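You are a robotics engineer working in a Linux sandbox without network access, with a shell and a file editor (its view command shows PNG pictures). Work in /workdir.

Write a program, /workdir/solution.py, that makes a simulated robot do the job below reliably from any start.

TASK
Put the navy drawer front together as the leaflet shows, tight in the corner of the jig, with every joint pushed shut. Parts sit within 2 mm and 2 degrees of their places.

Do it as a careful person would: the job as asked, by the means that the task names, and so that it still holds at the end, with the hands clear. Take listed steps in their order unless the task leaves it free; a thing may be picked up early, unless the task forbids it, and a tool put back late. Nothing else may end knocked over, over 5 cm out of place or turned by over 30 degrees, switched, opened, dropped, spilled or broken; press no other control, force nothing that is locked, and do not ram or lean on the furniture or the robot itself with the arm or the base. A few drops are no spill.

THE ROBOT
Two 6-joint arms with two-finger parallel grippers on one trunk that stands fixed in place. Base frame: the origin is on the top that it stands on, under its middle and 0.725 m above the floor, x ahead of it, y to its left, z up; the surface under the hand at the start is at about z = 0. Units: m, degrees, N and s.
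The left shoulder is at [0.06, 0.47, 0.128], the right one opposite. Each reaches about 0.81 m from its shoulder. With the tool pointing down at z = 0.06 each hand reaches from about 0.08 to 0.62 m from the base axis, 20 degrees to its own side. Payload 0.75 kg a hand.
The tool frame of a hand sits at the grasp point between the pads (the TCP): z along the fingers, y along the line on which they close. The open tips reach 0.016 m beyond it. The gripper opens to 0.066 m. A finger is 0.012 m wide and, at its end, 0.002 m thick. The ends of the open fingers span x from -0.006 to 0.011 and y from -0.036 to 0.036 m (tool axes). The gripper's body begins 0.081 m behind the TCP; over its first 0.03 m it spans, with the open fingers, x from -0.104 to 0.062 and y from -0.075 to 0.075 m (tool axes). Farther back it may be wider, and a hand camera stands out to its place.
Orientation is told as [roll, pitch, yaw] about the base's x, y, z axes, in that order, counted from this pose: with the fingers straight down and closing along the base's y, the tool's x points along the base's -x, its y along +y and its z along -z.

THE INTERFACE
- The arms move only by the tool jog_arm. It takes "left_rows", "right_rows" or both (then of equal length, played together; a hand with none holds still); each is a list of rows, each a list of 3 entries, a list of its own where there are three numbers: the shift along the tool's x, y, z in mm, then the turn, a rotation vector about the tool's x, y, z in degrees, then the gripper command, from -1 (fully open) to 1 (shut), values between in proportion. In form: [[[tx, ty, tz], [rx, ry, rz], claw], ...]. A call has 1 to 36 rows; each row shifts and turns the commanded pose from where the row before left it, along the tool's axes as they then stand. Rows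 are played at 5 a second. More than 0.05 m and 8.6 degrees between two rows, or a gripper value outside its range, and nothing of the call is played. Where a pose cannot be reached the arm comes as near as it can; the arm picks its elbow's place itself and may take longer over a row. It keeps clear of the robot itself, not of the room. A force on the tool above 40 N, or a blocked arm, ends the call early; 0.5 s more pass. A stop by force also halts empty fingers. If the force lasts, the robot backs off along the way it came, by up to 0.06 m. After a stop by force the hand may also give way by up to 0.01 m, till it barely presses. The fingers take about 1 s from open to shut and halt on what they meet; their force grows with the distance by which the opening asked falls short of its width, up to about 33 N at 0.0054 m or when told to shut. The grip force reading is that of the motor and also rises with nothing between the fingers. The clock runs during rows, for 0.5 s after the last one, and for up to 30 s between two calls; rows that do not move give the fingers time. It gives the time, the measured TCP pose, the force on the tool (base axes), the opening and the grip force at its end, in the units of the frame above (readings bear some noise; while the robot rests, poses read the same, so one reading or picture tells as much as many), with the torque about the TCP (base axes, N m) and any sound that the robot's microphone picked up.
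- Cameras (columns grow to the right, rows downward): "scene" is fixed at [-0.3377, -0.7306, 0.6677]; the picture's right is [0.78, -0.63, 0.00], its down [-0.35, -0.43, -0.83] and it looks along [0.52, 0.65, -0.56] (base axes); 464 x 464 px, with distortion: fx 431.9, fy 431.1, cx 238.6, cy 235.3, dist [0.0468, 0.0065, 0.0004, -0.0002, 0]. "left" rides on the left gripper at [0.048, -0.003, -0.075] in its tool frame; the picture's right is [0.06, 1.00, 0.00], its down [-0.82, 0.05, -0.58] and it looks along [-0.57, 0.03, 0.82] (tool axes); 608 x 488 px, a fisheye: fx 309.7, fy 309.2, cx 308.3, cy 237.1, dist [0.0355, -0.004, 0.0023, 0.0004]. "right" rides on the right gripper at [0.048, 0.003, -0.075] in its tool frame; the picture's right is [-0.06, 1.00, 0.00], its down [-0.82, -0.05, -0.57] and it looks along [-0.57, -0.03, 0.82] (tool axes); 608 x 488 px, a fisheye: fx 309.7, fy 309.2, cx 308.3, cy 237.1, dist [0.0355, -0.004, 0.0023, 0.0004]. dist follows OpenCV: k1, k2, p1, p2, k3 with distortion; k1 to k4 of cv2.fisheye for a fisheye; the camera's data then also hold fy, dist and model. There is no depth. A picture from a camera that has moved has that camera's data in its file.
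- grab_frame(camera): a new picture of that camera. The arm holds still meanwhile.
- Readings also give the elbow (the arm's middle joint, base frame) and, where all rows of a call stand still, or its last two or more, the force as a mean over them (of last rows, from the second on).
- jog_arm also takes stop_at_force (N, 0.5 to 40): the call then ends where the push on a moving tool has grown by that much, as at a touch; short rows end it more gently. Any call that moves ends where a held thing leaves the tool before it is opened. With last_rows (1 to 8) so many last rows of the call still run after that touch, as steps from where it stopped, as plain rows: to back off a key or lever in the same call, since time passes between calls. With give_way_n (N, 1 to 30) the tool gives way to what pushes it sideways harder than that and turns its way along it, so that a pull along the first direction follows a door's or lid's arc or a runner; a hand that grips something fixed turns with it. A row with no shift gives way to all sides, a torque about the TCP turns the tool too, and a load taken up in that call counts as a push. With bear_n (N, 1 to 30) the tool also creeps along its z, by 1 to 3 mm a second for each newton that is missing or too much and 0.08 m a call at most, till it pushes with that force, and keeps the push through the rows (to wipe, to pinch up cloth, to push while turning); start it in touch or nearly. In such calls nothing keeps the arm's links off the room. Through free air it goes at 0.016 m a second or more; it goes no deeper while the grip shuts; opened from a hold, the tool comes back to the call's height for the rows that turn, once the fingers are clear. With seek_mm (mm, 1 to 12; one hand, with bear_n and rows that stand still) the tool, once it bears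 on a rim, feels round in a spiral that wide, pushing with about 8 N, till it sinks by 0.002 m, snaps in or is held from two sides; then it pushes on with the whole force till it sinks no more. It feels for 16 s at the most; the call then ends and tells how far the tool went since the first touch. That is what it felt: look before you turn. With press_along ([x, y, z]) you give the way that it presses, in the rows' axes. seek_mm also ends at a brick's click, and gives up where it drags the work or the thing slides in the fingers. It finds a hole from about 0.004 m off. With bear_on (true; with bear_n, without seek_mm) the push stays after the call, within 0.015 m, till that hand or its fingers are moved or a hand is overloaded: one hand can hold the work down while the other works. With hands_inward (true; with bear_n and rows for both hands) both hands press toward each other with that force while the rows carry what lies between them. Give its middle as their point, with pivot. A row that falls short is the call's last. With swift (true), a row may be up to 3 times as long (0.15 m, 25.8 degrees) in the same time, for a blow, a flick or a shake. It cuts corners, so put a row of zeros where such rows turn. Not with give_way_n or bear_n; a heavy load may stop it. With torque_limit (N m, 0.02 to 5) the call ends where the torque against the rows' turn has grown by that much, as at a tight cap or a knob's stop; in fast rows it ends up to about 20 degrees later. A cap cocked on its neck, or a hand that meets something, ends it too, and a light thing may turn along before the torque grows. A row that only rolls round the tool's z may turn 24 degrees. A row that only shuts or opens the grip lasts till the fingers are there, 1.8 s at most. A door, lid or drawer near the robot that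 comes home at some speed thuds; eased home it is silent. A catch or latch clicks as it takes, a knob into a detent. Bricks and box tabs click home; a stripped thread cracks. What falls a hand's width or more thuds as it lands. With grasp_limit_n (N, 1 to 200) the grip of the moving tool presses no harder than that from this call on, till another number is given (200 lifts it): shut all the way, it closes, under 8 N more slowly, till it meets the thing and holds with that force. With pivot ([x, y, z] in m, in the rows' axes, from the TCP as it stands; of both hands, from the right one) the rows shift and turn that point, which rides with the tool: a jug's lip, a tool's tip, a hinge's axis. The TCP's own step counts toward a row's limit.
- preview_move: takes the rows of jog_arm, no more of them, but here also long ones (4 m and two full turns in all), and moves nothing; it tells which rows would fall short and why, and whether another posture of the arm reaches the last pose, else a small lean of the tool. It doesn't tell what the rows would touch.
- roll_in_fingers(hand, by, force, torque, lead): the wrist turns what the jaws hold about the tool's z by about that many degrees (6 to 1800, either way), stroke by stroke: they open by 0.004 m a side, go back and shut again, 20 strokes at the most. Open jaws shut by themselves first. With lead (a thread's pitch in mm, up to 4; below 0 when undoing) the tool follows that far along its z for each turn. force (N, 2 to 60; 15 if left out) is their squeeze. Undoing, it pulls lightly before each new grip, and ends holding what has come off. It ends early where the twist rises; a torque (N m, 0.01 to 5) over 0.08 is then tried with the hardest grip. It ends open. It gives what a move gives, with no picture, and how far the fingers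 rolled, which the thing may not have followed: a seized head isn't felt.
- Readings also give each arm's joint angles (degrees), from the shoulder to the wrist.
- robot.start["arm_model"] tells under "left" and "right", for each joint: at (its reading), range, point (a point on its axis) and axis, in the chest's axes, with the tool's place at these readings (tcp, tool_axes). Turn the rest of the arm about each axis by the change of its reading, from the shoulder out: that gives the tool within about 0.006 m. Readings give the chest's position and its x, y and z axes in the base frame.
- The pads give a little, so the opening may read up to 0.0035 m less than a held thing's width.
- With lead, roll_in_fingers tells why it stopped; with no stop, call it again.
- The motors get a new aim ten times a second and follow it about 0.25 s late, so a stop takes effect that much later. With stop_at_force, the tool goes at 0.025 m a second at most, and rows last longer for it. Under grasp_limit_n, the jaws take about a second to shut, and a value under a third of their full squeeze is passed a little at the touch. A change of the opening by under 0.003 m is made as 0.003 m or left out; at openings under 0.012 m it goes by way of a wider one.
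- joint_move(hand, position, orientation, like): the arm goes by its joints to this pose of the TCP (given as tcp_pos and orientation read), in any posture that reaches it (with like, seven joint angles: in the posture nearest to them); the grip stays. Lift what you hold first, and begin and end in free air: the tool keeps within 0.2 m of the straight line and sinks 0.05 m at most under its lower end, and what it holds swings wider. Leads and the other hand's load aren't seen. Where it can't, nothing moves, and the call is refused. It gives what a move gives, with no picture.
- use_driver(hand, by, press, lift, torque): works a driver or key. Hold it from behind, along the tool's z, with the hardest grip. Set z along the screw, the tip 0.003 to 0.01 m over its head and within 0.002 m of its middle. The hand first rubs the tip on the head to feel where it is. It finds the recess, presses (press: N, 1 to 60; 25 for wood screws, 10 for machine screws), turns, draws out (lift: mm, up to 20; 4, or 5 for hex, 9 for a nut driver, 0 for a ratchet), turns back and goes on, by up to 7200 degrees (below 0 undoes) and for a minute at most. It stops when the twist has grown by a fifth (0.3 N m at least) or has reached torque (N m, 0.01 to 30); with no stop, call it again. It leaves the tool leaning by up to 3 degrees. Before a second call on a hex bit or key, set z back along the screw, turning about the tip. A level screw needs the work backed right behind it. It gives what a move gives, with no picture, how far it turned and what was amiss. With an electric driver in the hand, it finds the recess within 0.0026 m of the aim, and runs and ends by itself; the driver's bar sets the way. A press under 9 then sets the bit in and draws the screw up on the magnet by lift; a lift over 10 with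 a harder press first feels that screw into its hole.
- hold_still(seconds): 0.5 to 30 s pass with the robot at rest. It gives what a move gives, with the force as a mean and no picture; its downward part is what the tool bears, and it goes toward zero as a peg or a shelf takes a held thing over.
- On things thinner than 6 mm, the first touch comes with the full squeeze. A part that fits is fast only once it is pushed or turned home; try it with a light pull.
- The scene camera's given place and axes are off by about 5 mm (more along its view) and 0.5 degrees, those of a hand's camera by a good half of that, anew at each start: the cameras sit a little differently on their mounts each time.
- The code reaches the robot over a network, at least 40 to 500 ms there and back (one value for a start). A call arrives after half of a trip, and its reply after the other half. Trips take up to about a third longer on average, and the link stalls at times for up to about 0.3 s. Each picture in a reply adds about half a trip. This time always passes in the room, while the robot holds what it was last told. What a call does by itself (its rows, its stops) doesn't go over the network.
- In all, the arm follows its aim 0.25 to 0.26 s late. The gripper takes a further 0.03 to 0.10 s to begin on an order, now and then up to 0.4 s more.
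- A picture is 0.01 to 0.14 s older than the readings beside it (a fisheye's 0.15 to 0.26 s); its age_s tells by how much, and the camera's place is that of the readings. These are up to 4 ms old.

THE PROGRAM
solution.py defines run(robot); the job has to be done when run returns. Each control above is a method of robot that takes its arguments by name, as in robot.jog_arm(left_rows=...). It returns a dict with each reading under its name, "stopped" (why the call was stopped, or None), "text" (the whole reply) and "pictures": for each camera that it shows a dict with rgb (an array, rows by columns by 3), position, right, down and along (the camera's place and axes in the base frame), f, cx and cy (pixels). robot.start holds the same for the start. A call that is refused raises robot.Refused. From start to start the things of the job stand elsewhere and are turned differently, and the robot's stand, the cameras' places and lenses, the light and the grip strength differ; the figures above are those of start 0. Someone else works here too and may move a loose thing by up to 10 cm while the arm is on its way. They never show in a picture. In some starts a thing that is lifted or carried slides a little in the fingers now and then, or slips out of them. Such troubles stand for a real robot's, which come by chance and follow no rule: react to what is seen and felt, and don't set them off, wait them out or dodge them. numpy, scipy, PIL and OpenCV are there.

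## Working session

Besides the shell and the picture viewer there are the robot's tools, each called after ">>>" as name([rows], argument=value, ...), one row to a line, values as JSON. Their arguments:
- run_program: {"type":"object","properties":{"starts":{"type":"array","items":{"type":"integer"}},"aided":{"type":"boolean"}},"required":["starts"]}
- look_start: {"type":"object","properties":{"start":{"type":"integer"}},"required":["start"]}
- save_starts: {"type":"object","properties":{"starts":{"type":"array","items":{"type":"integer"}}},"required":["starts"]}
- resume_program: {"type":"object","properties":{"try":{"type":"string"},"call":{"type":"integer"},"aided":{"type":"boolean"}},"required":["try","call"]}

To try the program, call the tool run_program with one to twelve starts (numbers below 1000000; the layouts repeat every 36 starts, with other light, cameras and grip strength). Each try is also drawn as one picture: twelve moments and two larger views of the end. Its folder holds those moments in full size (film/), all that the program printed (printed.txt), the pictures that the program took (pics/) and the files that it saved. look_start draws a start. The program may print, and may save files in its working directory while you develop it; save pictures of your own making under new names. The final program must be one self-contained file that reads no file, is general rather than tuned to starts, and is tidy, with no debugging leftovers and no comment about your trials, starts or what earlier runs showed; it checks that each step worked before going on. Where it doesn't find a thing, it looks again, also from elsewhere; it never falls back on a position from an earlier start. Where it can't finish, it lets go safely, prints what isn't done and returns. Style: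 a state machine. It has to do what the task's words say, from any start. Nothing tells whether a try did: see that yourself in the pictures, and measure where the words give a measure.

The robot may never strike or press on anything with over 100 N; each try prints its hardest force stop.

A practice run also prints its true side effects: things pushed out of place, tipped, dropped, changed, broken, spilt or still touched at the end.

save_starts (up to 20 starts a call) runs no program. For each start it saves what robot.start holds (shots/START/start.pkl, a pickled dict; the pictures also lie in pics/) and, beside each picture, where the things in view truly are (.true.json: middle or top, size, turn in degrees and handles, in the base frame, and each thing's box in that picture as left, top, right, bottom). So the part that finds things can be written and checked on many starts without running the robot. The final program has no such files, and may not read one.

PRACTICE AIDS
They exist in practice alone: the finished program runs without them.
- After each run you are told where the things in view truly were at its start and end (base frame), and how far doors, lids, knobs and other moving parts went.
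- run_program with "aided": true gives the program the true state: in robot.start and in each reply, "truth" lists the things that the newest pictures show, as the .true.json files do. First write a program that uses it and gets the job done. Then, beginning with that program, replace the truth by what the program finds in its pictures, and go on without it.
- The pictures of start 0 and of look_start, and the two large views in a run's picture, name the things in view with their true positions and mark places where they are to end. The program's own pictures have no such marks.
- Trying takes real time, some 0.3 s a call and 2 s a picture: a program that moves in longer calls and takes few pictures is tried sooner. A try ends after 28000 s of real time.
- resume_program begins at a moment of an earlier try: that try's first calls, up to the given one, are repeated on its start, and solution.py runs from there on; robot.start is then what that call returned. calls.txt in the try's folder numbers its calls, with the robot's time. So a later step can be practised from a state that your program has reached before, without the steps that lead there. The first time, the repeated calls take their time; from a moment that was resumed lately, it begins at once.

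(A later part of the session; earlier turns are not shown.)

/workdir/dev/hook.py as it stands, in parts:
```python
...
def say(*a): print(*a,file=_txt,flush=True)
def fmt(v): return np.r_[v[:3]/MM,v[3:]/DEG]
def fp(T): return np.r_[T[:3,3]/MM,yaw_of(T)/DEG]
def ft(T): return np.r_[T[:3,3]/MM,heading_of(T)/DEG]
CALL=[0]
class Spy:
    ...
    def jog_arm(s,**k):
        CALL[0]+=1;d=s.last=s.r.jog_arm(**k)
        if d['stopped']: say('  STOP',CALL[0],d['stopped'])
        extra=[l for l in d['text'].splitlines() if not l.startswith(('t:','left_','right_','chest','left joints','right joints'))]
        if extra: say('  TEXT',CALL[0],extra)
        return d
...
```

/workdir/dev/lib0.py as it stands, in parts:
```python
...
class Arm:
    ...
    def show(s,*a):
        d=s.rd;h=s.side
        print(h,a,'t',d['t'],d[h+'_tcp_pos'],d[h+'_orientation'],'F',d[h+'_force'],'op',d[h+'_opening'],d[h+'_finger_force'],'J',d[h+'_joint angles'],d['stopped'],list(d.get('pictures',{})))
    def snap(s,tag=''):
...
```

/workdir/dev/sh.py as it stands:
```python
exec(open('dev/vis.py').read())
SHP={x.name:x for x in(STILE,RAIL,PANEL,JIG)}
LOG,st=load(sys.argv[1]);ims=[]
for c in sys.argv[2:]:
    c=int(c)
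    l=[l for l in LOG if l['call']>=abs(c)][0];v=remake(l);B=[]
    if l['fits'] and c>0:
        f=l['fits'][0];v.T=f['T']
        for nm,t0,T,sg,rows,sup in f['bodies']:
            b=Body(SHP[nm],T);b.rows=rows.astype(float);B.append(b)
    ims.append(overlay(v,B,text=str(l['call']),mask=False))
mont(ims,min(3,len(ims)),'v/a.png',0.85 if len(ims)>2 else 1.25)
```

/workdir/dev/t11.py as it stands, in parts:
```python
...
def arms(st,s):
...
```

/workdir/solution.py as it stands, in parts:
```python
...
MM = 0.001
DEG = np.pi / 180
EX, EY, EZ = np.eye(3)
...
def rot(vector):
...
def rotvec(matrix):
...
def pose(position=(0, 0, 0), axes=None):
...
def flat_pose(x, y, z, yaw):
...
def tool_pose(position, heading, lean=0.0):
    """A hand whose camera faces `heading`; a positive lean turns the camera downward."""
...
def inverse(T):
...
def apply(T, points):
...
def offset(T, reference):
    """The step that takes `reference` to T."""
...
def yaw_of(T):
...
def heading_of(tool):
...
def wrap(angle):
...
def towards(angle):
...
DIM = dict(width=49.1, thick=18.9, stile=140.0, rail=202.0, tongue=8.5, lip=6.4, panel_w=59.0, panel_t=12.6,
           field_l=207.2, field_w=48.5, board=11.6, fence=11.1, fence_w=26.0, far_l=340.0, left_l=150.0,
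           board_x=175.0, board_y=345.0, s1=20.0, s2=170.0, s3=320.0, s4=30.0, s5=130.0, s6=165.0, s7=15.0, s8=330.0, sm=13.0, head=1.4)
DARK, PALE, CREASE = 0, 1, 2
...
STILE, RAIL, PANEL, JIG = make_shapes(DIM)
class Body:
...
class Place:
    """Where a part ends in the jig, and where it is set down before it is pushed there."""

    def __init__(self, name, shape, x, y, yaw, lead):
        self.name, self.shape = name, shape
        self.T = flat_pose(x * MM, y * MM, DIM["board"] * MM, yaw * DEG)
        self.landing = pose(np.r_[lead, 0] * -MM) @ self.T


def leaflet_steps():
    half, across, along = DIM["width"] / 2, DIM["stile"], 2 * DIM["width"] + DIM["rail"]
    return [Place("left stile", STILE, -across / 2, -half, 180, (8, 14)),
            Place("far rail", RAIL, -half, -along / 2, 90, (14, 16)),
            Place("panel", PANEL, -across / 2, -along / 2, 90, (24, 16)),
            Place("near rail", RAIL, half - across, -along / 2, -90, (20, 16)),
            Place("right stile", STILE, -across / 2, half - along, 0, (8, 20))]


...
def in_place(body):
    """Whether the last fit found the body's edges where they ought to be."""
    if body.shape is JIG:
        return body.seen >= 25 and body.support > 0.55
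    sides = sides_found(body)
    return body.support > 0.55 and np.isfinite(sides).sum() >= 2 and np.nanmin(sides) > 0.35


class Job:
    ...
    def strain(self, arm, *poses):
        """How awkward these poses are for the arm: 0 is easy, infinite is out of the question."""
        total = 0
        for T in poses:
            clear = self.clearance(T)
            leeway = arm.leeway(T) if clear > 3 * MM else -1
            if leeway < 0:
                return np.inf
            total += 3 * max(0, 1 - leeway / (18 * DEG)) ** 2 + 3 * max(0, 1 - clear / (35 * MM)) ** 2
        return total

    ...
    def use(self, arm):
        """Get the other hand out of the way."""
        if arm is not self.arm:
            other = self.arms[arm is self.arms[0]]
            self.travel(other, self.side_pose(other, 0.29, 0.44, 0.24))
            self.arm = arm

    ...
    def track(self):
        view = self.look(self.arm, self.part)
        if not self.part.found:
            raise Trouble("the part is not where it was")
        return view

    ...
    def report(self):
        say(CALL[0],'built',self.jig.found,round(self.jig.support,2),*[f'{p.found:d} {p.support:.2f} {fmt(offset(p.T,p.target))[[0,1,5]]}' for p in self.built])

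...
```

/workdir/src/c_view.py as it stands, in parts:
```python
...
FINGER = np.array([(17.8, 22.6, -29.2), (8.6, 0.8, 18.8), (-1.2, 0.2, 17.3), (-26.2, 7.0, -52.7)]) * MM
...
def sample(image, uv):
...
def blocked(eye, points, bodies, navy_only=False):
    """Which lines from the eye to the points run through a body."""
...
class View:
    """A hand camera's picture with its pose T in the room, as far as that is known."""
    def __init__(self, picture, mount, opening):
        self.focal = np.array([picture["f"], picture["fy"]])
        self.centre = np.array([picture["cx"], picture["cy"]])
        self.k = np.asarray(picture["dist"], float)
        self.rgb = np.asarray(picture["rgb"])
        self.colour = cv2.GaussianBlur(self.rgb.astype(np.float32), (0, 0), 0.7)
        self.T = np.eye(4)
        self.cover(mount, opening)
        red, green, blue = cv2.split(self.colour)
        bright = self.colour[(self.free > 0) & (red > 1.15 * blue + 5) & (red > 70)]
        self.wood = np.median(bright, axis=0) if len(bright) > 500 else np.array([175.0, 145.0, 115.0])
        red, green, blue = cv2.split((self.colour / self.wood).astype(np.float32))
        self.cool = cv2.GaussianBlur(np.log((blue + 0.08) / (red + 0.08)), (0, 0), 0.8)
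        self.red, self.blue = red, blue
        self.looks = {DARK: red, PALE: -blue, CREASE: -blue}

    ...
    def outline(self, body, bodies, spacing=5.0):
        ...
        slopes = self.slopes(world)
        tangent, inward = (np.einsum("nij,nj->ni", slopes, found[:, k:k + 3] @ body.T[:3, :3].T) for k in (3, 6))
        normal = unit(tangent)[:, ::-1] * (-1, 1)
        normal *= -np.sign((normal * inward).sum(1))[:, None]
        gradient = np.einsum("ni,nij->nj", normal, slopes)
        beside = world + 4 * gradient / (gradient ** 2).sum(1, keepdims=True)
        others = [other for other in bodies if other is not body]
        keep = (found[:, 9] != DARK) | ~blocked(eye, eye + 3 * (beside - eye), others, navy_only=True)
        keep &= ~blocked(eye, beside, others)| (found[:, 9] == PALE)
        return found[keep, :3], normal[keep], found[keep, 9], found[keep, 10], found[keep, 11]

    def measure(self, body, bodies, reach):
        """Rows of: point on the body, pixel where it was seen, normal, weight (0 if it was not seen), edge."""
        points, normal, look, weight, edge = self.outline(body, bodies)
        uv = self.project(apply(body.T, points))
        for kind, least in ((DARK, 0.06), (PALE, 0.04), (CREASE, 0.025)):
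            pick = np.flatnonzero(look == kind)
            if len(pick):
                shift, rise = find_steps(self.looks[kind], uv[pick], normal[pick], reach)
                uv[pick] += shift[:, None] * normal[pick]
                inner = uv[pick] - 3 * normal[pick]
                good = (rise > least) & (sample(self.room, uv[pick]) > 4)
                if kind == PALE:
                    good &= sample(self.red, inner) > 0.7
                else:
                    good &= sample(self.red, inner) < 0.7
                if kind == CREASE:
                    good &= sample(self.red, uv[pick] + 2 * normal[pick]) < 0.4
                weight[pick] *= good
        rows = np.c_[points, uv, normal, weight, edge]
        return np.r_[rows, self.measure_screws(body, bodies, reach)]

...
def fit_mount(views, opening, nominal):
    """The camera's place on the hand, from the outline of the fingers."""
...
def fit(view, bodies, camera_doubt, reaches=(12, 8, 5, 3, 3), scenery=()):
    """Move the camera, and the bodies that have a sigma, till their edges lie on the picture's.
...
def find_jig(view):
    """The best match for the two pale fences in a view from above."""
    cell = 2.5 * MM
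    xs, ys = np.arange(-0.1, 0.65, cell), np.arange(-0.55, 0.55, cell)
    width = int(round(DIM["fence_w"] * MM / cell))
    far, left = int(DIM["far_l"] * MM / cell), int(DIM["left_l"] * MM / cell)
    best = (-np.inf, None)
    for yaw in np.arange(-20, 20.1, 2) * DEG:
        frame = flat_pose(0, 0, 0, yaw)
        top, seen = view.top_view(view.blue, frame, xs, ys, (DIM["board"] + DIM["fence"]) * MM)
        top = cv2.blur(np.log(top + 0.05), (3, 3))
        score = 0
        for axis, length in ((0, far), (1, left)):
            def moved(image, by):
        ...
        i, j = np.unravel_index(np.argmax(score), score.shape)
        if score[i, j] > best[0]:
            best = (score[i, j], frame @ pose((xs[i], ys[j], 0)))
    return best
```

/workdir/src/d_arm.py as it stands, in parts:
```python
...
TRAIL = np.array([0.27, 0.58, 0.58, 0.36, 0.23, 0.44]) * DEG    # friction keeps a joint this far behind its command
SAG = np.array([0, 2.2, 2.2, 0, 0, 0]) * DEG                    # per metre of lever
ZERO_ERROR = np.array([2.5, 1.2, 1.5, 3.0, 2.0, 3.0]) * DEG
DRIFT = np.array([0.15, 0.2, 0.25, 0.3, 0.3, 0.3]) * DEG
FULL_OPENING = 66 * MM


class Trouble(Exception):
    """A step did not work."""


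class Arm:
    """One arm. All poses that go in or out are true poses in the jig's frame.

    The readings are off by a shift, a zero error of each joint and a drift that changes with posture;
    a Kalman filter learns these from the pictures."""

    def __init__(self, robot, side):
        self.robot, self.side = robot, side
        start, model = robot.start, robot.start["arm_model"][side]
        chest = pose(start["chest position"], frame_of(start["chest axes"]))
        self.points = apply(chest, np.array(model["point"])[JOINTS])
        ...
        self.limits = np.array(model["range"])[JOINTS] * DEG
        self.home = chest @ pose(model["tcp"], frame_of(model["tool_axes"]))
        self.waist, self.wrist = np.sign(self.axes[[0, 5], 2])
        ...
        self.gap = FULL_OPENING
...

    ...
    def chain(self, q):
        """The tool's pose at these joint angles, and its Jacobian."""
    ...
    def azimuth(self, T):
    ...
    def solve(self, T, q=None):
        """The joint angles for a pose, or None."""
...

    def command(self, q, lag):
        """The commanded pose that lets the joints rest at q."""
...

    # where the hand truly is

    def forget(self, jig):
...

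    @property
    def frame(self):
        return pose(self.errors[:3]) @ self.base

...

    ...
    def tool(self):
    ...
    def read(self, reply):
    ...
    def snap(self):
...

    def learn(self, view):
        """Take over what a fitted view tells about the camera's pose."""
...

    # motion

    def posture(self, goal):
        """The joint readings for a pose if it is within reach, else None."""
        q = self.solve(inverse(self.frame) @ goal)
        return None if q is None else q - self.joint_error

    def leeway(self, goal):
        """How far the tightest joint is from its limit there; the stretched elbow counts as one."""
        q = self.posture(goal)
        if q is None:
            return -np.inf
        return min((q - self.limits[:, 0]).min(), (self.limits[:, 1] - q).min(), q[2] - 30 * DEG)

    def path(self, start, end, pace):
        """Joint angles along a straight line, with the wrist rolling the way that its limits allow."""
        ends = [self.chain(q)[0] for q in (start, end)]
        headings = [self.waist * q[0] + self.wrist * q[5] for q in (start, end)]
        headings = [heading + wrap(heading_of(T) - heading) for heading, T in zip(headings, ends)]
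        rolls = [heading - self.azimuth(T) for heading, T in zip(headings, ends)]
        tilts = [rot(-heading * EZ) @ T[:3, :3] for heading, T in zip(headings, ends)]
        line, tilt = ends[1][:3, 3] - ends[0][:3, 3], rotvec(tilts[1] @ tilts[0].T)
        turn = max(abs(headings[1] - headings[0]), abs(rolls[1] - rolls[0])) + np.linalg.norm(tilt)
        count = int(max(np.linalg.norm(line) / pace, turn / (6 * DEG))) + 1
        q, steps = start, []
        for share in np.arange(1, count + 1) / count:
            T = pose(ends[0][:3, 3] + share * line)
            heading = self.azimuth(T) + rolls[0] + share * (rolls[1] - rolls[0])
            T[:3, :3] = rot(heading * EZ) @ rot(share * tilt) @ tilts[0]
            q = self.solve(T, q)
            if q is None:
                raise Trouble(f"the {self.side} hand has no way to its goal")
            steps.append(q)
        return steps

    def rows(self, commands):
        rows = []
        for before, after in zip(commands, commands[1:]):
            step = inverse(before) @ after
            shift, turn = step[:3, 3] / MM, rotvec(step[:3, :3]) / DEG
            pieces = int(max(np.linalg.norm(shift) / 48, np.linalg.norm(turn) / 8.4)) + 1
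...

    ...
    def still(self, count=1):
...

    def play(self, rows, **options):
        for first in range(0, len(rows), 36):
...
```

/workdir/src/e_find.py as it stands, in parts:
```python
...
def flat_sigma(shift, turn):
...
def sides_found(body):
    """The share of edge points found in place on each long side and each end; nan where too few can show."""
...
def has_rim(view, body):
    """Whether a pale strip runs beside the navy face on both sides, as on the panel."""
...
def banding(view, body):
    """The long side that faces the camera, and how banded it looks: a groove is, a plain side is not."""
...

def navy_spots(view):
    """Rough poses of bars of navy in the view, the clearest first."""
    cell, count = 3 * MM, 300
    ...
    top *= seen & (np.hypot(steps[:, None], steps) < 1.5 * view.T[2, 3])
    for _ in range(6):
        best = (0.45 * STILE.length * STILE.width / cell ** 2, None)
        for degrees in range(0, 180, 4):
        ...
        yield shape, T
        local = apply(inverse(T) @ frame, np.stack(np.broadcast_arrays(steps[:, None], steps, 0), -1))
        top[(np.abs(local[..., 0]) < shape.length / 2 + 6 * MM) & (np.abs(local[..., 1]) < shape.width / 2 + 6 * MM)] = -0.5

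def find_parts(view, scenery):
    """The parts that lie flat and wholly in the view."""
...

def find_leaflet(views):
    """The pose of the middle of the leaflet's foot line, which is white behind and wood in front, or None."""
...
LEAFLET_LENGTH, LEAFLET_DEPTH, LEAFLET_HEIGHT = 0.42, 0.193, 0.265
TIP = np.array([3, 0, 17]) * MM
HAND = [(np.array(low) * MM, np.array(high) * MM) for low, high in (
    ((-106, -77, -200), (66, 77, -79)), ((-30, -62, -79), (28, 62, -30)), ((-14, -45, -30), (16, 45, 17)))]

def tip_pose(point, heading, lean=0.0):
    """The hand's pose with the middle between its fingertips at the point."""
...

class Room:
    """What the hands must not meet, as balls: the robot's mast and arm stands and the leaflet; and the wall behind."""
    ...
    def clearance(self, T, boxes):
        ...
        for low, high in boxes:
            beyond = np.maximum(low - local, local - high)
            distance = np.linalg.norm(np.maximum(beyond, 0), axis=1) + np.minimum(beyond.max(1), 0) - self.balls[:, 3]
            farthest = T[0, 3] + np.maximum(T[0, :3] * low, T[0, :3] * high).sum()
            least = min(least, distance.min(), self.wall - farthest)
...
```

```bash
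cd /workdir
cat > dev/build.py <<'E'
import sys,glob
src=''.join(open(f).read() for f in sorted(glob.glob('/workdir/src/[a-y]_*.py')))
if len(sys.argv)==1: src=''.join(l for l in src.splitlines(True) if not l.rstrip().endswith('# dev'))
for f in sys.argv[1:]: src+='\n\n'+open(f).read()
open('/workdir/solution.py','w').write(src)
compile(src,'s','exec');print(len(src.splitlines()),'lines')
E
python3 - <<'E'
p='/workdir/src/c_view.py';s=open(p).read()
s=s.replace("self.looks = {DARK: red, PALE: -blue, CREASE: -blue}","self.warm = 1.6 * red - blue\n        self.looks = {DARK: self.warm, PALE: -blue, CREASE: -blue}")
s=s.replace('''        keep &= ~blocked(eye, beside, others)| (found[:, 9] == PALE)
''','''        keep &= (found[:, 9] == PALE) | ~blocked(eye, eye + 0.9 * (beside - eye), others)
''')
s=s.replace('''                    good &= sample(self.red, inner) < 0.7
                if kind == CREASE:
                    good &= sample(self.red, uv[pick] + 2 * normal[pick]) < 0.4
''','''                    good &= sample(self.warm, inner) < 0.22
                if kind == CREASE:
                    good &= sample(self.red, uv[pick] + 2 * normal[pick]) < 0.45
''')
open(p,'w').write(s)

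p='/workdir/src/d_arm.py';s=open(p).read()
s=s.replace("ZERO_ERROR =","STIFFNESS = np.array([80, 250, 260, 78, 135, 30])                # N m a radian\nZERO_ERROR =",1)
s=s.replace('''        self.home =''','''        self.limits[2, 0], self.limits[5] = 30 * DEG, (-166 * DEG, 166 * DEG)
        self.home =''',1)
a=s.index("    def command(self");b=s.index("    # where the hand truly is")
s=s[:a]+'''    def sag(self, q):
        return SAG * self.chain(q)[1][2]

'''+s[b:]
a=s.index("    # motion");b=s.index("    @property\n    def claw")
s=s[:a]+'''    # motion

    def posture(self, goal, near=None):
        """The joint readings for a pose, or None if it is out of reach."""
        q = self.solve(inverse(self.frame) @ goal, None if near is None else near + self.joint_error)
        return None if q is None else q - self.joint_error

    def leeway(self, q):
        """How far the tightest joint is from its limit."""
        return -np.inf if q is None else min((q - self.limits[:, 0]).min(), (self.limits[:, 1] - q).min())

    def line(self, start, end, pace):
        """Poses along a straight line, with the wrist rolling the way that its limits allow."""
        def bearing(T):
            return self.azimuth(inverse(self.frame) @ T) + yaw_of(self.frame)
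        first, last = (wrap(heading_of(T) - bearing(T)) for T in (start, end))
        tilts = [rot(-heading_of(T) * EZ) @ T[:3, :3] for T in (start, end)]
        shift, tilt = end[:3, 3] - start[:3, 3], rotvec(tilts[1] @ tilts[0].T)
        turn = abs(last - first + wrap(bearing(end) - bearing(start))) + np.linalg.norm(tilt)
        count = int(max(np.linalg.norm(shift) / pace, turn / (6.5 * DEG), abs(last - first) / (9 * DEG))) + 1
        for share in np.arange(1, count + 1) / count:
            T = pose(start[:3, 3] + share * shift)
            T[:3, :3] = rot((bearing(T) + first + share * (last - first)) * EZ) @ rot(share * tilt) @ tilts[0]
            yield T

    def path(self, goals, pace):
        """The joint readings along straight lines through the goals, or None if the arm cannot follow them."""
        steps = [self.q]
        for start, end in zip([self.tool, *goals], goals):
            for T in self.line(start, end, pace):
                steps.append(self.posture(T, steps[-1]))
                if self.leeway(steps[-1]) < min(-6 * DEG, self.leeway(self.q) - DEG):
                    return None
        return steps[1:]

    def rows(self, aims):
        """The rows that take the command through these joint angles."""
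        commands, rows = [self.chain(q + self.sag(q))[0] for q in aims], []
        for before, after in zip(commands, commands[1:]):
            step = inverse(before) @ after
            shift, turn = step[:3, 3] / MM, rotvec(step[:3, :3])
            pieces = int(max(np.linalg.norm(shift) / 48, np.linalg.norm(turn) / (8.4 * DEG))) + 1
            for piece in range(pieces):
                rows.append([(shift @ rot(turn * piece / pieces) / pieces).tolist(), (turn / DEG / pieces).tolist(), self.claw])
        return rows

'''+s[b:]
a=s.index("    def play(self");
s=s[:a]+'''    def play(self, rows):
        for first in range(0, len(rows), 36):
            reply = self.robot.jog_arm(**{self.side + "_rows": rows[first:first + 36]})
            self.read(reply)
            if reply["stopped"]:
                self.lag = -self.sag(self.q)
                raise Trouble(reply["stopped"])

    def move(self, *goals, pace=30 * MM, touch=False):
        """Go through the goals in straight lines, `pace` metres a row. With `touch` the hand may be held up."""
        steps = self.path(goals, pace)
        if steps is None:
            raise Trouble(f"the {self.side} hand cannot reach its goal")
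        anchor, way, lag = self.q, np.zeros(6), self.lag
        aims = [self.q + lag]
        for q in steps:
            moved = np.abs(q - anchor) > 0.08 * DEG
            way, anchor = np.where(moved, np.sign(q - anchor), way), np.where(moved, q, anchor)
            lag = np.where(way != 0, way * self.trail, lag)
            aims.append(q + lag)
        start = self.q
        self.play(self.rows(aims) + self.still())
        short = steps[-1] - self.q
        slid = (way * (self.q - start) > 0.15 * DEG) | (way != 0) & (np.ptp(steps, axis=0) > 2 * DEG)
        slid &= not touch and np.abs(short).max() < 1.5 * DEG
        turned = slid & (way * self.lag < -0.8 * self.trail)
        self.trail = np.clip(self.trail + 0.1 * turned * way * short, 0.6 * TRAIL, 1.5 * TRAIL)
        self.lag = np.where(slid, way * self.trail, lag + short)

    def press(self, goal, force, rows=4):
        """Aim the joints so that the fingertips, if they are held up at the goal, push with this force."""
        q = self.posture(goal, self.q)
        if q is None:
            raise Trouble(f"the {self.side} hand cannot reach its goal")
        T, jacobian = self.chain(q)
        force = force @ self.base[:3, :3]
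        bend = jacobian.T @ np.r_[force, np.cross(T[:3, :3] @ TIP, force)] / STIFFNESS
        aim = q + bend + np.clip(bend, -0.5 * self.trail, 0.5 * self.trail)
        self.play(self.rows(np.linspace(self.q + self.lag, aim, rows + 1)) + self.still())
        self.lag = aim - self.q

    def settle(self, goal, within=1.5 * MM, tries=3):
        """Small moves till the readings agree with the goal."""
        for _ in range(tries):
            if np.linalg.norm(tip_of(goal) - tip_of(self.tool)) < within:
                break
            self.move(goal, pace=8 * MM)

    def grip(self, gap):
        self.gap = gap
        self.play(self.still(6))
'''
s=s.replace('''FULL_OPENING = 66 * MM
''','''FULL_OPENING = 66 * MM
TIP = np.array([3.7, 0, 18]) * MM                               # the middle between the fingertips, in tool axes


def tip_of(T):
    return apply(T, TIP)


def tip_pose(point, heading, lean=0.0):
    """The hand's pose with its fingertips round the point and their lowest corner at its height."""
    T = tool_pose(point, heading, lean) @ pose(-TIP)
    return raised(T, point[2] - apply(T, FINGER[1:3])[:, 2].min())


def raised(T, by):
    return pose(by * EZ) @ T
''')
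open(p,'w').write(s)

p='/workdir/src/e_find.py';s=open(p).read()
s=s.replace("TIP = np.array([3, 0, 17]) * MM\n","")
a=s.index("def tip_pose");b=s.index("class Room")
s=s[:a]+'''def box_distance(points, low, high):
    beyond = np.maximum(low - points, points - high)
    return np.linalg.norm(np.maximum(beyond, 0), axis=1) + np.minimum(beyond.max(1), 0)


def crowding(T, gap, bodies):
    """How deep the backs of the fingers would reach into these bodies, in all; their tips count most."""
    backs = np.array([(x - 0.2 * up * np.sign(-x), side * (gap / 2 / MM + 3 + 0.45 * up), 17 - up)
                      for x in (-3, 10) for side in (-1, 1) for up in (0, 8, 16)]) * MM
    depth = np.zeros(len(backs))
    for body in bodies:
        for low, high in body.shape.solids:
            depth = np.maximum(depth, 1.5 * MM - box_distance(apply(inverse(body.T) @ T, backs), low, high))
    return depth @ np.tile([3, 1, 0.5], 4) / 4


'''+s[b:]
s=s.replace('''            beyond = np.maximum(low - local, local - high)
            distance = np.linalg.norm(np.maximum(beyond, 0), axis=1) + np.minimum(beyond.max(1), 0) - self.balls[:, 3]
''','''            distance = box_distance(local, low, high) - self.balls[:, 3]
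''')
s=s.replace('''        if score[i, j] > best[0]:
            best = (score[i, j], frame @ pose((xs[i], ys[j], 0)))
    return best


# ---''','''        if score[i, j] > best[0]:
            best = (score[i, j], frame @ pose((xs[i], ys[j], 0)))
    return best[1]


# ---''')
a=s.index("def find_parts");b=s.index("def find_leaflet")
s=s[:a]+'''def identify(view, shape, T, scenery):
    """The part at a navy spot, if the view shows all of its outline; else None."""
    camera, fits = view.T, []
    on_jig = box_distance(T[None, :3, 3], *JIG.solids[0])[0] < shape.length / 2
    for shape in ([STILE] if shape is STILE else [PANEL, RAIL]):
        for height in (0, DIM["board"] * MM)[:1 + on_jig]:
            rise = (height + shape.height - 10 * MM) / (camera[2, 3] - 10 * MM)
            part = Body(shape, pose(np.r_[(camera - T)[:2, 3] * rise / 2, height]) @ T, flat_sigma(10 * MM, 4 * DEG))
            fit(view, [part], view.doubt, (14, 9, 6, 4, 3), scenery)
            if part.support > 0.65 and (sides_found(part) > 0.5).all() and has_rim(view, part) == (shape is PANEL):
                fits.append((np.mean(np.minimum(np.abs(part.error), 1.5)), len(fits), part))
            view.T = camera
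    return min(fits)[2] if fits else None


'''+s[b:]
open(p,'w').write(s)
E
cat > src/f_job.py <<'E'


# ---------------------------------------------------------------- the job

class Place:
    """Where a part ends in the jig, and where it is set down before it is pushed there."""

    def __init__(self, name, shape, x, y, yaw, lead):
        self.name, self.shape = name, shape
        self.T = flat_pose(x * MM, y * MM, DIM["board"] * MM, yaw * DEG)
        self.landing = pose(np.r_[lead, 0] * -MM) @ self.T


def leaflet_steps():
    half, across, along = DIM["width"] / 2, DIM["stile"], 2 * DIM["width"] + DIM["rail"]
    return [Place("left stile", STILE, -across / 2, -half, 180, (8, 14)),
            Place("far rail", RAIL, -half, -along / 2, 90, (14, 16)),
            Place("panel", PANEL, -across / 2, -along / 2, 90, (24, 16)),
            Place("near rail", RAIL, half - across, -along / 2, -90, (20, 16)),
            Place("right stile", STILE, -across / 2, half - along, 0, (8, 20))]


HALF_TURN = flat_pose(0, 0, 0, np.pi)
TRAVEL_HEIGHT = 52 * MM
LOOKOUTS = [(0.27, 0.30, 0.27, -90, 10), (0.30, 0.36, 0.27, 0, 10), (0.30, 0.36, 0.27, 90, 10),
            (0.26, 0.28, 0.27, -135, 0), (0.40, 0.42, 0.27, 20, 10), (0.30, 0.10, 0.27, 0, 10),
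            (0.28, 0.55, 0.27, 45, 10), (0.24, 0.20, 0.27, -170, 10), (0.42, 0.36, 0.27, -60, 10)]


def in_place(body):
    """Whether the last fit found the body's edges where they ought to be."""
    if body.seen < 12 or body.support < 0.55:
        return False
    return body.shape is JIG or not (sides_found(body) < 0.35).any()


def apart(a, b):
    return np.linalg.norm((a - b)[:2, 3])


def extent(part):
    corners = [(x, y, 0) for low, high in part.shape.solids for x in (low[0], high[0]) for y in (low[1], high[1])]
    corners = apply(part.T, corners)
    return corners.min(0), corners.max(0)


class Job:
    def __init__(self, robot):
        self.robot = robot
        self.arms = [Arm(robot, "left"), Arm(robot, "right")]
        self.places = leaflet_steps()
        self.jig = Body(JIG, np.eye(4))
        self.loose, self.built, self.hints, self.lookouts = [], [], [], []
        self.room = self.arm = self.part = self.held = None
        self.troubles = 0

    @property
    def place(self):
        return self.places[len(self.built)]

    # seeing

    def look(self, *parts):
        """Take a picture and fit the jig, what is built and these parts to it; each is told whether it was `found`."""
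        view = self.arm.view(self.arm.snap())
        bodies = trying = [self.jig, *self.built, *parts]
        before = [body.T for body in bodies]
        while trying:
            view.T = view.expected
            for body, T in zip(bodies, before):
                body.T = T
            fit(view, trying, view.doubt, (12, 8, 5, 3, 3), [body for body in bodies + self.loose if body not in trying])
            amiss = [body for body in trying if body.seen >= 12 and not in_place(body)]
            if not amiss:
                break
            worst = min(amiss, key=lambda body: body.support)
            trying = [body for body in trying if body is not worst]
        for body, T in zip(bodies, before):
            body.found = body in trying and in_place(body)
            body.T = body.T if body.found else T
        if any(body.found for body in bodies):
            self.arm.learn(view)
        else:
            view.T = view.expected
        return view

    def track(self):
        view = self.look(self.part)
        if not self.part.found:
            raise Trouble("the part is not where it was")
        return view

    def scan(self):
        """Look for loose parts from where the hand is; what shows only in part is kept as a hint."""
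        view = self.look()
        for shape, T in navy_spots(view, self.built):
            part = identify(view, shape, T, [self.jig, *self.built])
            if part:
                part.groove_known = part.shape is PANEL
                self.loose = [other for other in self.loose if apart(part.T, other.T) > 0.03] + [part]
            else:
                self.hints.append(T)
        return view

    # moving

    def clearance(self, T):
        if self.room is None:
            return np.inf
        load = np.inf if self.held is None else self.room.clearance(T @ self.held, self.part.shape.solids)
        return min(load, self.room.clearance(T, HAND))

    def strain(self, arm, *poses):
        """How awkward these poses are for the arm: 0 is easy, infinite is out of the question."""
        total = 0
        for T in poses:
            clear = self.clearance(T)
            leeway = arm.leeway(arm.posture(T)) if clear > 0 else -1
            if leeway < 0:
                return np.inf
            total += 3 * max(0, 1 - leeway / (15 * DEG)) ** 2 + 4 * max(0, 1 - clear / (35 * MM)) ** 2
        return total

    def easiest(self, arm, options):
        """Of (cost, pose) options, the pose with the least cost and strain, and that sum."""
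        best = (np.inf, None)
        for cost, T in sorted(options, key=lambda option: option[0]):
            if cost < best[0]:
                best = min(best, (cost + self.strain(arm, T), T), key=lambda option: option[0])
        return best

    def routes(self, arm, start, end):
        """Lists of poses to go through, the shortest first."""
        yield [start, end]
        halfway = list(arm.line(start, end, 30 * MM))
        halfway = halfway[len(halfway) // 2]
        shifts = [np.array([x, y, z]) for x in np.arange(-3, 4) * 0.04 for y in np.arange(-2, 3) * 0.06 for z in (0, 0.08)]
        for shift in sorted(shifts, key=lambda shift: np.linalg.norm(shift * (1, 1, 2))):
            for turned in (halfway, start, end):
                yield [start, pose(halfway[:3, 3] + shift, turned[:3, :3]), end]
            yield [start, pose(shift) @ start, pose(shift) @ end, end]

    def travel(self, arm, goal):
        """Up, across by a clear way, and down to the goal."""
        start, end = (raised(T, max(0, TRAVEL_HEIGHT - tip_of(T)[2])) for T in (arm.tool, goal))
        wanted = min(20 * MM, self.clearance(start) - 3 * MM, self.clearance(end) - 3 * MM)
        for route in self.routes(arm, start, end):
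            poses = (T for a, b in zip(route, route[1:]) for T in arm.line(a, b, 25 * MM))
            if all(self.clearance(T) >= wanted for T in poses) and arm.path(route, 30 * MM):
                if len(route)>2: say('via',[ft(T) for T in route])  # dev
                arm.move(*route)
                if end[2, 3] > goal[2, 3]:
                    arm.move(goal, pace=10 * MM)
                return
        raise Trouble(f"the {arm.side} hand has no clear way to its goal")

    def side_pose(self, arm, x, y, z, heading=0, lean=0):
        """A pose given in the base frame for the left arm, and mirrored for the right one."""
        sign = np.sign(arm.points[0, 1])
        return arm.frame @ tool_pose((x, sign * y, z), sign * heading * DEG, lean * DEG)

    def use(self, arm):
        """Get the other hand out of the way."""
        if arm is not self.arm:
            other = self.arms[arm is self.arms[0]]
            other.gap = FULL_OPENING
            self.travel(other, self.side_pose(other, 0.29, 0.44, 0.24))
            self.arm = arm

    def overlook(self, T, height=0.2):
        """Bring a hand to where it sees the whole of a bar that lies at T."""
        options = [(abs(np.sin(turn)) + abs(lean) / 20 + drop * 20,
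                    tool_pose(T[:3, 3] * (1, 1, 0) + (0.003 * lean - 0.01) * towards(yaw_of(T) + turn) * height / 0.2 + (height - drop) * EZ,
                              yaw_of(T) + turn, lean * DEG))
                   for turn in np.arange(8) * np.pi / 4 for lean in (0, -15, 15, -30) for drop in (0, 0.04)]
        best = [self.easiest(arm, options) for arm in self.arms]
        n = int(np.argmin([cost + 0.7 * (arm is not self.arm) for (cost, _), arm in zip(best, self.arms)]))
        if best[n][1] is None:
            return False
        self.use(self.arms[n])
        self.arm.gap = FULL_OPENING
        self.travel(self.arm, best[n][1])
        return True

    # states

    def calibrate(self):
        views = []
        for arm in self.arms[::-1]:
            self.use(arm)
            pictures = [self.robot.start["pictures"][arm.side]]
            self.travel(arm, tool_pose((0.27, 0.03 + 0.05 * np.sign(arm.points[0, 1]), 0.26), 0, -5 * DEG))
            pictures.append(arm.snap())
            arm.mount, _ = fit_mount([View(picture, arm.mount, FULL_OPENING) for picture in pictures], FULL_OPENING, arm.given_mount)
            arm.forget(find_jig(arm.view(pictures[-1]))[1])
            view = arm.view(pictures[-1])
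            fit(view, [self.jig], view.doubt, (20, 12, 8, 5, 3, 3))
            arm.learn(view)
            views.append(view)
            y = -0.10 if arm.side == "left" else -0.24
            for heading, lean, z in ((0, 5, 0.16), (60, 0, 0.13), (-60, 0, 0.13)):
                goal = tool_pose((-0.10, y, z), heading * DEG, lean * DEG)
                if self.strain(arm, goal) < np.inf:
                    self.travel(arm, goal)
                    views.append(self.look())
            for spot in LOOKOUTS[:2]:
                self.travel(arm, self.side_pose(arm, *spot))
                views.append(self.scan())
        self.room = Room(self.arms[0].frame, [arm.points[0] for arm in self.arms], find_leaflet(views))
        say('leaflet',fp(inverse(self.arms[0].frame)@find_leaflet(views)@pose((.0965,0,0))))  # dev
        self.lookouts = [(arm, spot) for spot in LOOKOUTS[2:] for arm in self.arms]
        self.visited = []
        return self.search

    def search(self):
        """Follow up a hint or go to a lookout, till all parts are known."""
        wanted = [place.shape for place in self.places[len(self.built):]]
        if all(sum(part.shape is shape for part in self.loose) >= wanted.count(shape) for shape in wanted):
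            return self.choose
        while self.hints:
            T = self.hints.pop()
            known = [part.T for part in self.loose + self.built] + self.visited
            if all(apart(T, other) > 0.04 for other in known) and self.room.clearance(T, [(np.zeros(3), np.zeros(3))]) > 0.02:
                self.visited.append(T)
                say('hint',fp(inverse(self.arms[0].frame)@T))  # dev
                if self.overlook(T):
                    self.scan()
                    return self.search
        if not self.lookouts:
            return self.choose
        arm, spot = self.lookouts.pop(0)
        if self.strain(arm, self.side_pose(arm, *spot)) < np.inf:
            self.use(arm)
            self.travel(arm, self.side_pose(arm, *spot))
            self.scan()
        return self.search

    def best_hold(self, arm, part):
        """The best way to take the part and set it down: cost, the tool's pose in the part's frame, the landing pose."""
        landings = [self.place.landing, self.place.landing @ HALF_TURN][:1 + (part.shape is PANEL)]
        around = [self.jig, *self.built, *[other for other in self.loose if other is not part]]
        gap = min(FULL_OPENING, part.shape.width + 11 * MM)
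        options = [(abs(lean) / 10 + (lean > 0) + abs(shift) / 12, lean, shift)
                   for lean in (0, -10, 10, -20, 20, -30) for shift in (0, 20, -20, 40, -40)]
        best = (np.inf, None, None)
        for cost, lean, shift in sorted(options):
            for heading in (0, np.pi) if cost < best[0] else ():
                hold = tip_pose((shift * MM, 0, (1 if part.shape is PANEL else 3) * MM), heading, lean * DEG)
                taking = self.strain(arm, part.T @ hold, raised(part.T @ hold, 0.06)) + crowding(part.T @ hold, gap, around) / MM
                for landing in landings if cost + taking < best[0] else ():
                    total = cost + taking + self.strain(arm, landing @ hold, raised(landing @ hold, 0.05))
                    if total < best[0]:
                        best = (total, hold, landing)
        return best

    def choose(self):
        say([(p.shape.name,fp(inverse(self.arms[0].frame)@p.T)) for p in self.loose])  # dev
        options = [(self.best_hold(arm, part)[0], part, arm) for part in self.loose if part.shape is self.place.shape for arm in self.arms]
        cost, part, arm = min(options, key=lambda option: option[0], default=(np.inf, None, None))
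        if cost == np.inf:
            raise Trouble(f"no {self.place.shape.name} was found within reach")
        self.use(arm)
        self.part = part
        return self.grasp if part.groove_known else self.inspect

    def inspect(self):
        """Look at the part from the side to learn where its groove is."""
        arm, part, evidence, seen = self.arm, self.part, 0, []
        arm.gap = FULL_OPENING
        while abs(evidence) < 0.013:
            _, goal = self.easiest(arm, [
                ((lean + 25) / 20 + abs(slant) / 20 + 3 * seen.count(side),
                 part.T @ flat_pose(0, 0, 0, slant * DEG) @ tool_pose((0, side * back, 0.09), -side * np.pi / 2, lean * DEG))
                for side in (1, -1) for slant in (0, 25, -25) for lean, back in ((-25, 0.06), (-10, 0.075), (5, 0.09), (20, 0.11))])
            if goal is None or len(seen) == 3:
                raise Trouble("the groove cannot be made out")
            self.travel(arm, goal)
            side, bands = banding(self.track(), part)
            say('bands',side,bands)  # dev
            seen.append(side)
            evidence += 0 if np.isnan(bands) else side * (bands - 0.05)
        if evidence < 0:
            part.T = part.T @ HALF_TURN
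        part.groove_known = True
        return self.choose

    def grasp(self):
        arm, part = self.arm, self.part
        cost, hold, self.landing = self.best_hold(arm, part)
        say('hold',round(cost,1),ft(hold),np.arcsin(hold[0,2])/DEG)  # dev
        arm.gap = FULL_OPENING
        self.travel(arm, raised(part.T @ hold, 0.07))
        self.track()
        arm.gap = min(FULL_OPENING, part.shape.width + 11 * MM)
        arm.move(raised(part.T @ hold, 0.04), pace=12 * MM)
        self.track()
        for _ in range(5):
            arm.move(raised(part.T @ hold, part.shape.height + 4 * MM), pace=8 * MM)
            self.track()
            miss = apply(inverse(part.T), tip_of(arm.tool)) - tip_of(hold)
            say('hover',miss/MM)  # dev
            if abs(miss[1]) < (arm.opening - part.shape.width) / 2 - 2.2 * MM:
                break
        arm.move(part.T @ hold, pace=6 * MM, touch=True)
        self.track()
        miss = apply(inverse(part.T), tip_of(arm.tool)) - tip_of(hold)
        say('down',miss/MM,arm.force)  # dev
        if miss[2] > 2.5 * MM:
            arm.move(part.T @ hold, pace=6 * MM, touch=True)
            if (apply(inverse(part.T), tip_of(arm.tool)) - tip_of(hold))[2] > 4 * MM:
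                raise Trouble("the fingers did not get down beside the part")
        held = inverse(arm.tool) @ part.T
        arm.grip(0)
        say('grip',arm.opening*1000,self.robot.last[arm.side+'_finger_force'],arm.force)  # dev
        if abs(arm.opening - part.shape.width + 1 * MM) > 4 * MM:
            raise Trouble("the fingers did not close on the part")
        self.held = inverse(hold) @ pose((miss[0] * -1, 0, 0))
        self.loose.remove(part)
        return self.carry

    def watch_load(self):
        """Measure how the part lies in the fingers."""
        arm, part = self.arm, self.part
        part.T, part.sigma = arm.tool @ self.held, np.r_[np.array([8, 1, 3]) * MM, np.array([1, 5, 1]) * DEG]
        self.look(part)
        say('load',part.found,round(part.support,2),sides_found(part),fmt(offset(inverse(part.T)@self.arm.tool@self.held,np.eye(4))),self.arm.opening*1000)  # dev
        if part.found:
            self.held = inverse(arm.tool) @ part.T

    def carry(self):
        arm = self.arm
        arm.move(raised(arm.tool, TRAVEL_HEIGHT - tip_of(arm.tool)[2]), pace=10 * MM)
        self.watch_load()
        self.travel(arm, raised(self.landing @ inverse(self.held), 0.038))
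        self.watch_load()
        return self.set_down

    def set_down(self):
        arm, part = self.arm, self.part
        arm.move(raised(self.landing @ inverse(self.held), 0.024), pace=8 * MM)
        arm.settle(raised(self.landing @ inverse(self.held), 0.023))
        self.watch_load()
        arm.move(raised(self.landing @ inverse(self.held), -1.5 * MM), pace=6 * MM, touch=True)
        self.watch_load()
        say('landed',fmt(offset(part.T,self.landing)),arm.force)  # dev
        arm.grip(part.shape.width + 6 * MM)
        self.held = None
        arm.move(raised(arm.tool, 0.04), pace=8 * MM)
        part.T, part.sigma = flat_pose(*part.T[:2, 3], self.landing[2, 3], yaw_of(part.T)), flat_sigma(2 * MM, 1 * DEG)
        part.target = self.place.T @ (HALF_TURN if self.landing[:3, 0] @ self.place.T[:3, 0] < 0 else np.eye(4))
        self.built.append(part)
        self.part = None
        arm.gap = FULL_OPENING
        arm.move(raised(arm.tool, 0.03))
        self.look()
        self.report()  # dev
        return self.push

    def report(self):  # dev
        say(CALL[0],'built',self.jig.found,round(self.jig.support,2),*[f'{p.found:d} {p.support:.2f} {fmt(offset(p.T,p.target))[[0,1,5]]}' for p in self.built])  # dev

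    def shove(self, part, axis, forces):
        """Push the part with the fingertips toward the far fence (axis 0) or the left one (axis 1)."""
        low, high = extent(part)
        way, point = np.eye(3)[axis], (low + high) / 2
        point[axis], point[2] = low[axis] - 13 * MM, (DIM["board"] + 3.5) * MM
        to_go = (part.target - part.T)[axis, 3]
        options = [(abs(lean + 10) / 10, tip_pose(point, axis * np.pi / 2, lean * DEG)) for lean in (-10, -18, 0, 8)]
        best = [self.easiest(arm, options) for arm in self.arms]
        n = int(np.argmin([cost + 1.5 * (arm is not self.arm) for (cost, _), arm in zip(best, self.arms)]))
        self.use(self.arms[n])
        arm, start = self.arm, best[n][1]
        arm.gap = float(np.clip((high - low)[1 - axis] - 26 * MM, 20 * MM, FULL_OPENING))
        say('shove',arm.side,axis,ft(start),round(best[n][0],1),'to go',round(to_go/MM,1))  # dev
        self.travel(arm, raised(start, 0.022))
        arm.settle(raised(start, 0.021), 2 * MM)
        arm.move(start, pace=6 * MM)
        arm.settle(start, 2 * MM, 1)
        say(' before',(tip_of(arm.tool)-tip_of(start))/MM,arm.force)  # dev
        home = 7 * MM + to_go
        arm.move(pose(way * (home + 1 * MM)) @ start, pace=4 * MM, touch=True)
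        say(' slid',(tip_of(arm.tool)-tip_of(start)-way*home)/MM,arm.force)  # dev
        for force in forces:
            gone = (tip_of(arm.tool) - tip_of(start)) @ way
            arm.press(pose(way * gone) @ start, force * way)
            say(' press',force,(tip_of(arm.tool)-tip_of(start)-way*home)/MM,offset(arm.tool,start)[3:]/DEG,arm.force)  # dev
        gone = (tip_of(arm.tool) - tip_of(start)) @ way
        part.T = pose(way * min(to_go, max(0, gone - 7 * MM))) @ part.T
        arm.press(pose(way * (gone - 8 * MM)) @ start, 0 * way)
        say(' back',(tip_of(arm.tool)-tip_of(start)-way*(gone-8*MM))/MM,arm.force)  # dev
        arm.move(raised(arm.tool, 0.035), pace=12 * MM)
        arm.gap = FULL_OPENING
        arm.move(raised(pose(way * 0.02) @ arm.tool, 0.04))
        self.look()
        self.report()  # dev

    def push(self):
        self.shove(self.built[-1], 0, (5, 10, 15, 20, 25))
        self.shove(self.built[-1], 1, (5, 10, 15, 20, 25))
        return self.choose if len(self.built) < len(self.places) else None

    def recover(self):
        """Let go, rise, and look for the part again."""
        arm, part = self.arm, self.part
        if self.held is not None and arm.opening > part.shape.width - 6 * MM:
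            return self.carry
        if part is not None:
            last = part.T if self.held is None else arm.tool @ self.held
            self.loose = [other for other in self.loose if other is not part]
            self.hints, self.visited = [last], []
            self.lookouts = [(each, spot) for spot in LOOKOUTS for each in self.arms]
        self.part = self.held = None
        arm.move(raised(arm.tool, max(0, TRAVEL_HEIGHT - tip_of(arm.tool)[2])), pace=10 * MM)
        return self.search if len(self.built) < len(self.places) else None


def run(robot):
    job = Job(robot)
    state = job.calibrate
    while state:
        say('==',CALL[0],state.__name__)  # dev
        try:
            state = state()
        except Trouble as trouble:
            say('TROUBLE',CALL[0],trouble)  # dev
            job.troubles += 1
            state = job.recover if job.troubles < 8 else None
E
python3 - <<'E'
p='/workdir/src/e_find.py';s=open(p).read()
s=s.replace('''def navy_spots(view):
    """Rough poses of bars of navy in the view, the clearest first."""''','''def navy_spots(view, known):
    """Rough poses of bars of navy in the view, other than the known bodies, the clearest first."""''')
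s=s.replace('''    for _ in range(6):
        best = (0.45''','''    grid = apply(frame, np.stack(np.broadcast_arrays(steps[:, None], steps, 10 * MM), -1)).reshape(-1, 3)
    top[blocked(view.T[:3, 3], grid, known).reshape(top.shape)] = 0
    for _ in range(6):
        best = (0.45''')
s=s.replace("local = apply(inverse(T) @ frame, np.stack(np.broadcast_arrays(steps[:, None], steps, 0), -1))","local = apply(inverse(T), grid).reshape(count, count, 3)")
open(p,'w').write(s)
p='/workdir/dev/hook.py';s=open(p).read()
s=s.replace("'left joints','right joints'))]","'left joints','right joints','stops so far','stopped in'))]")
open(p,'w').write(s)
E
python3 dev/build.py dev/hook.py
```

```text
1327 lines
```

>>> run_program(starts=[13,1], aided=true)

```text
start 13: the program ran to its end; ended at 548 s after 229 calls; force stops 0; side effects: none; picture: runs/011_start13/film.png
truly, at the start (base frame, m): short stile middle [0.259, -0.435, 0.01], turned 17.0 degrees; short stile middle [0.322, 0.28, 0.01], turned 177.0 degrees; long rail middle [0.346, 0.473, 0.01], turned -142.0 degrees; long rail middle [0.257, -0.214, 0.01], turned -4.0 degrees; center panel middle [0.287, -0.315, 0.006], turned -8.0 degrees; leaflet middle [0.55, 0.069, 0.133], turned -80.0 degrees
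truly, at the end (base frame, m): short stile middle [0.259, -0.435, 0.01], turned 17.0 degrees; short stile middle [0.29, 0.166, 0.022], turned -180.0 degrees; long rail middle [0.346, 0.473, 0.01], turned -142.0 degrees; long rail middle [0.336, 0.025, 0.022], turned 90.0 degrees; center panel middle [0.291, 0.023, 0.018], turned -90.0 degrees; leaflet middle [0.55, 0.069, 0.133], turned -80.0 degrees

start 1: the program ran to its end; ended at 1136 s after 566 calls; force stops 0; side effects: none; picture: runs/011_start1/film.png
truly, at the start (base frame, m): short stile middle [0.403, -0.399, 0.01], turned -133.0 degrees; short stile middle [0.368, 0.358, 0.01], turned 160.0 degrees; long rail middle [0.295, 0.498, 0.01], turned -30.0 degrees; long rail middle [0.376, -0.174, 0.01], turned 0.0 degrees; center panel middle [0.293, -0.258, 0.006], turned 6.0 degrees; leaflet middle [0.602, 0.106, 0.133], turned -90.0 degrees
truly, at the end (base frame, m): short stile middle [0.403, -0.399, 0.01], turned -133.0 degrees; short stile middle [0.34, 0.214, 0.022], turned -180.0 degrees; long rail middle [0.385, 0.088, 0.022], turned 90.0 degrees; long rail middle [0.307, -0.066, 0.022], turned -34.0 degrees; center panel middle [0.34, 0.07, 0.018], turned 90.0 degrees
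```

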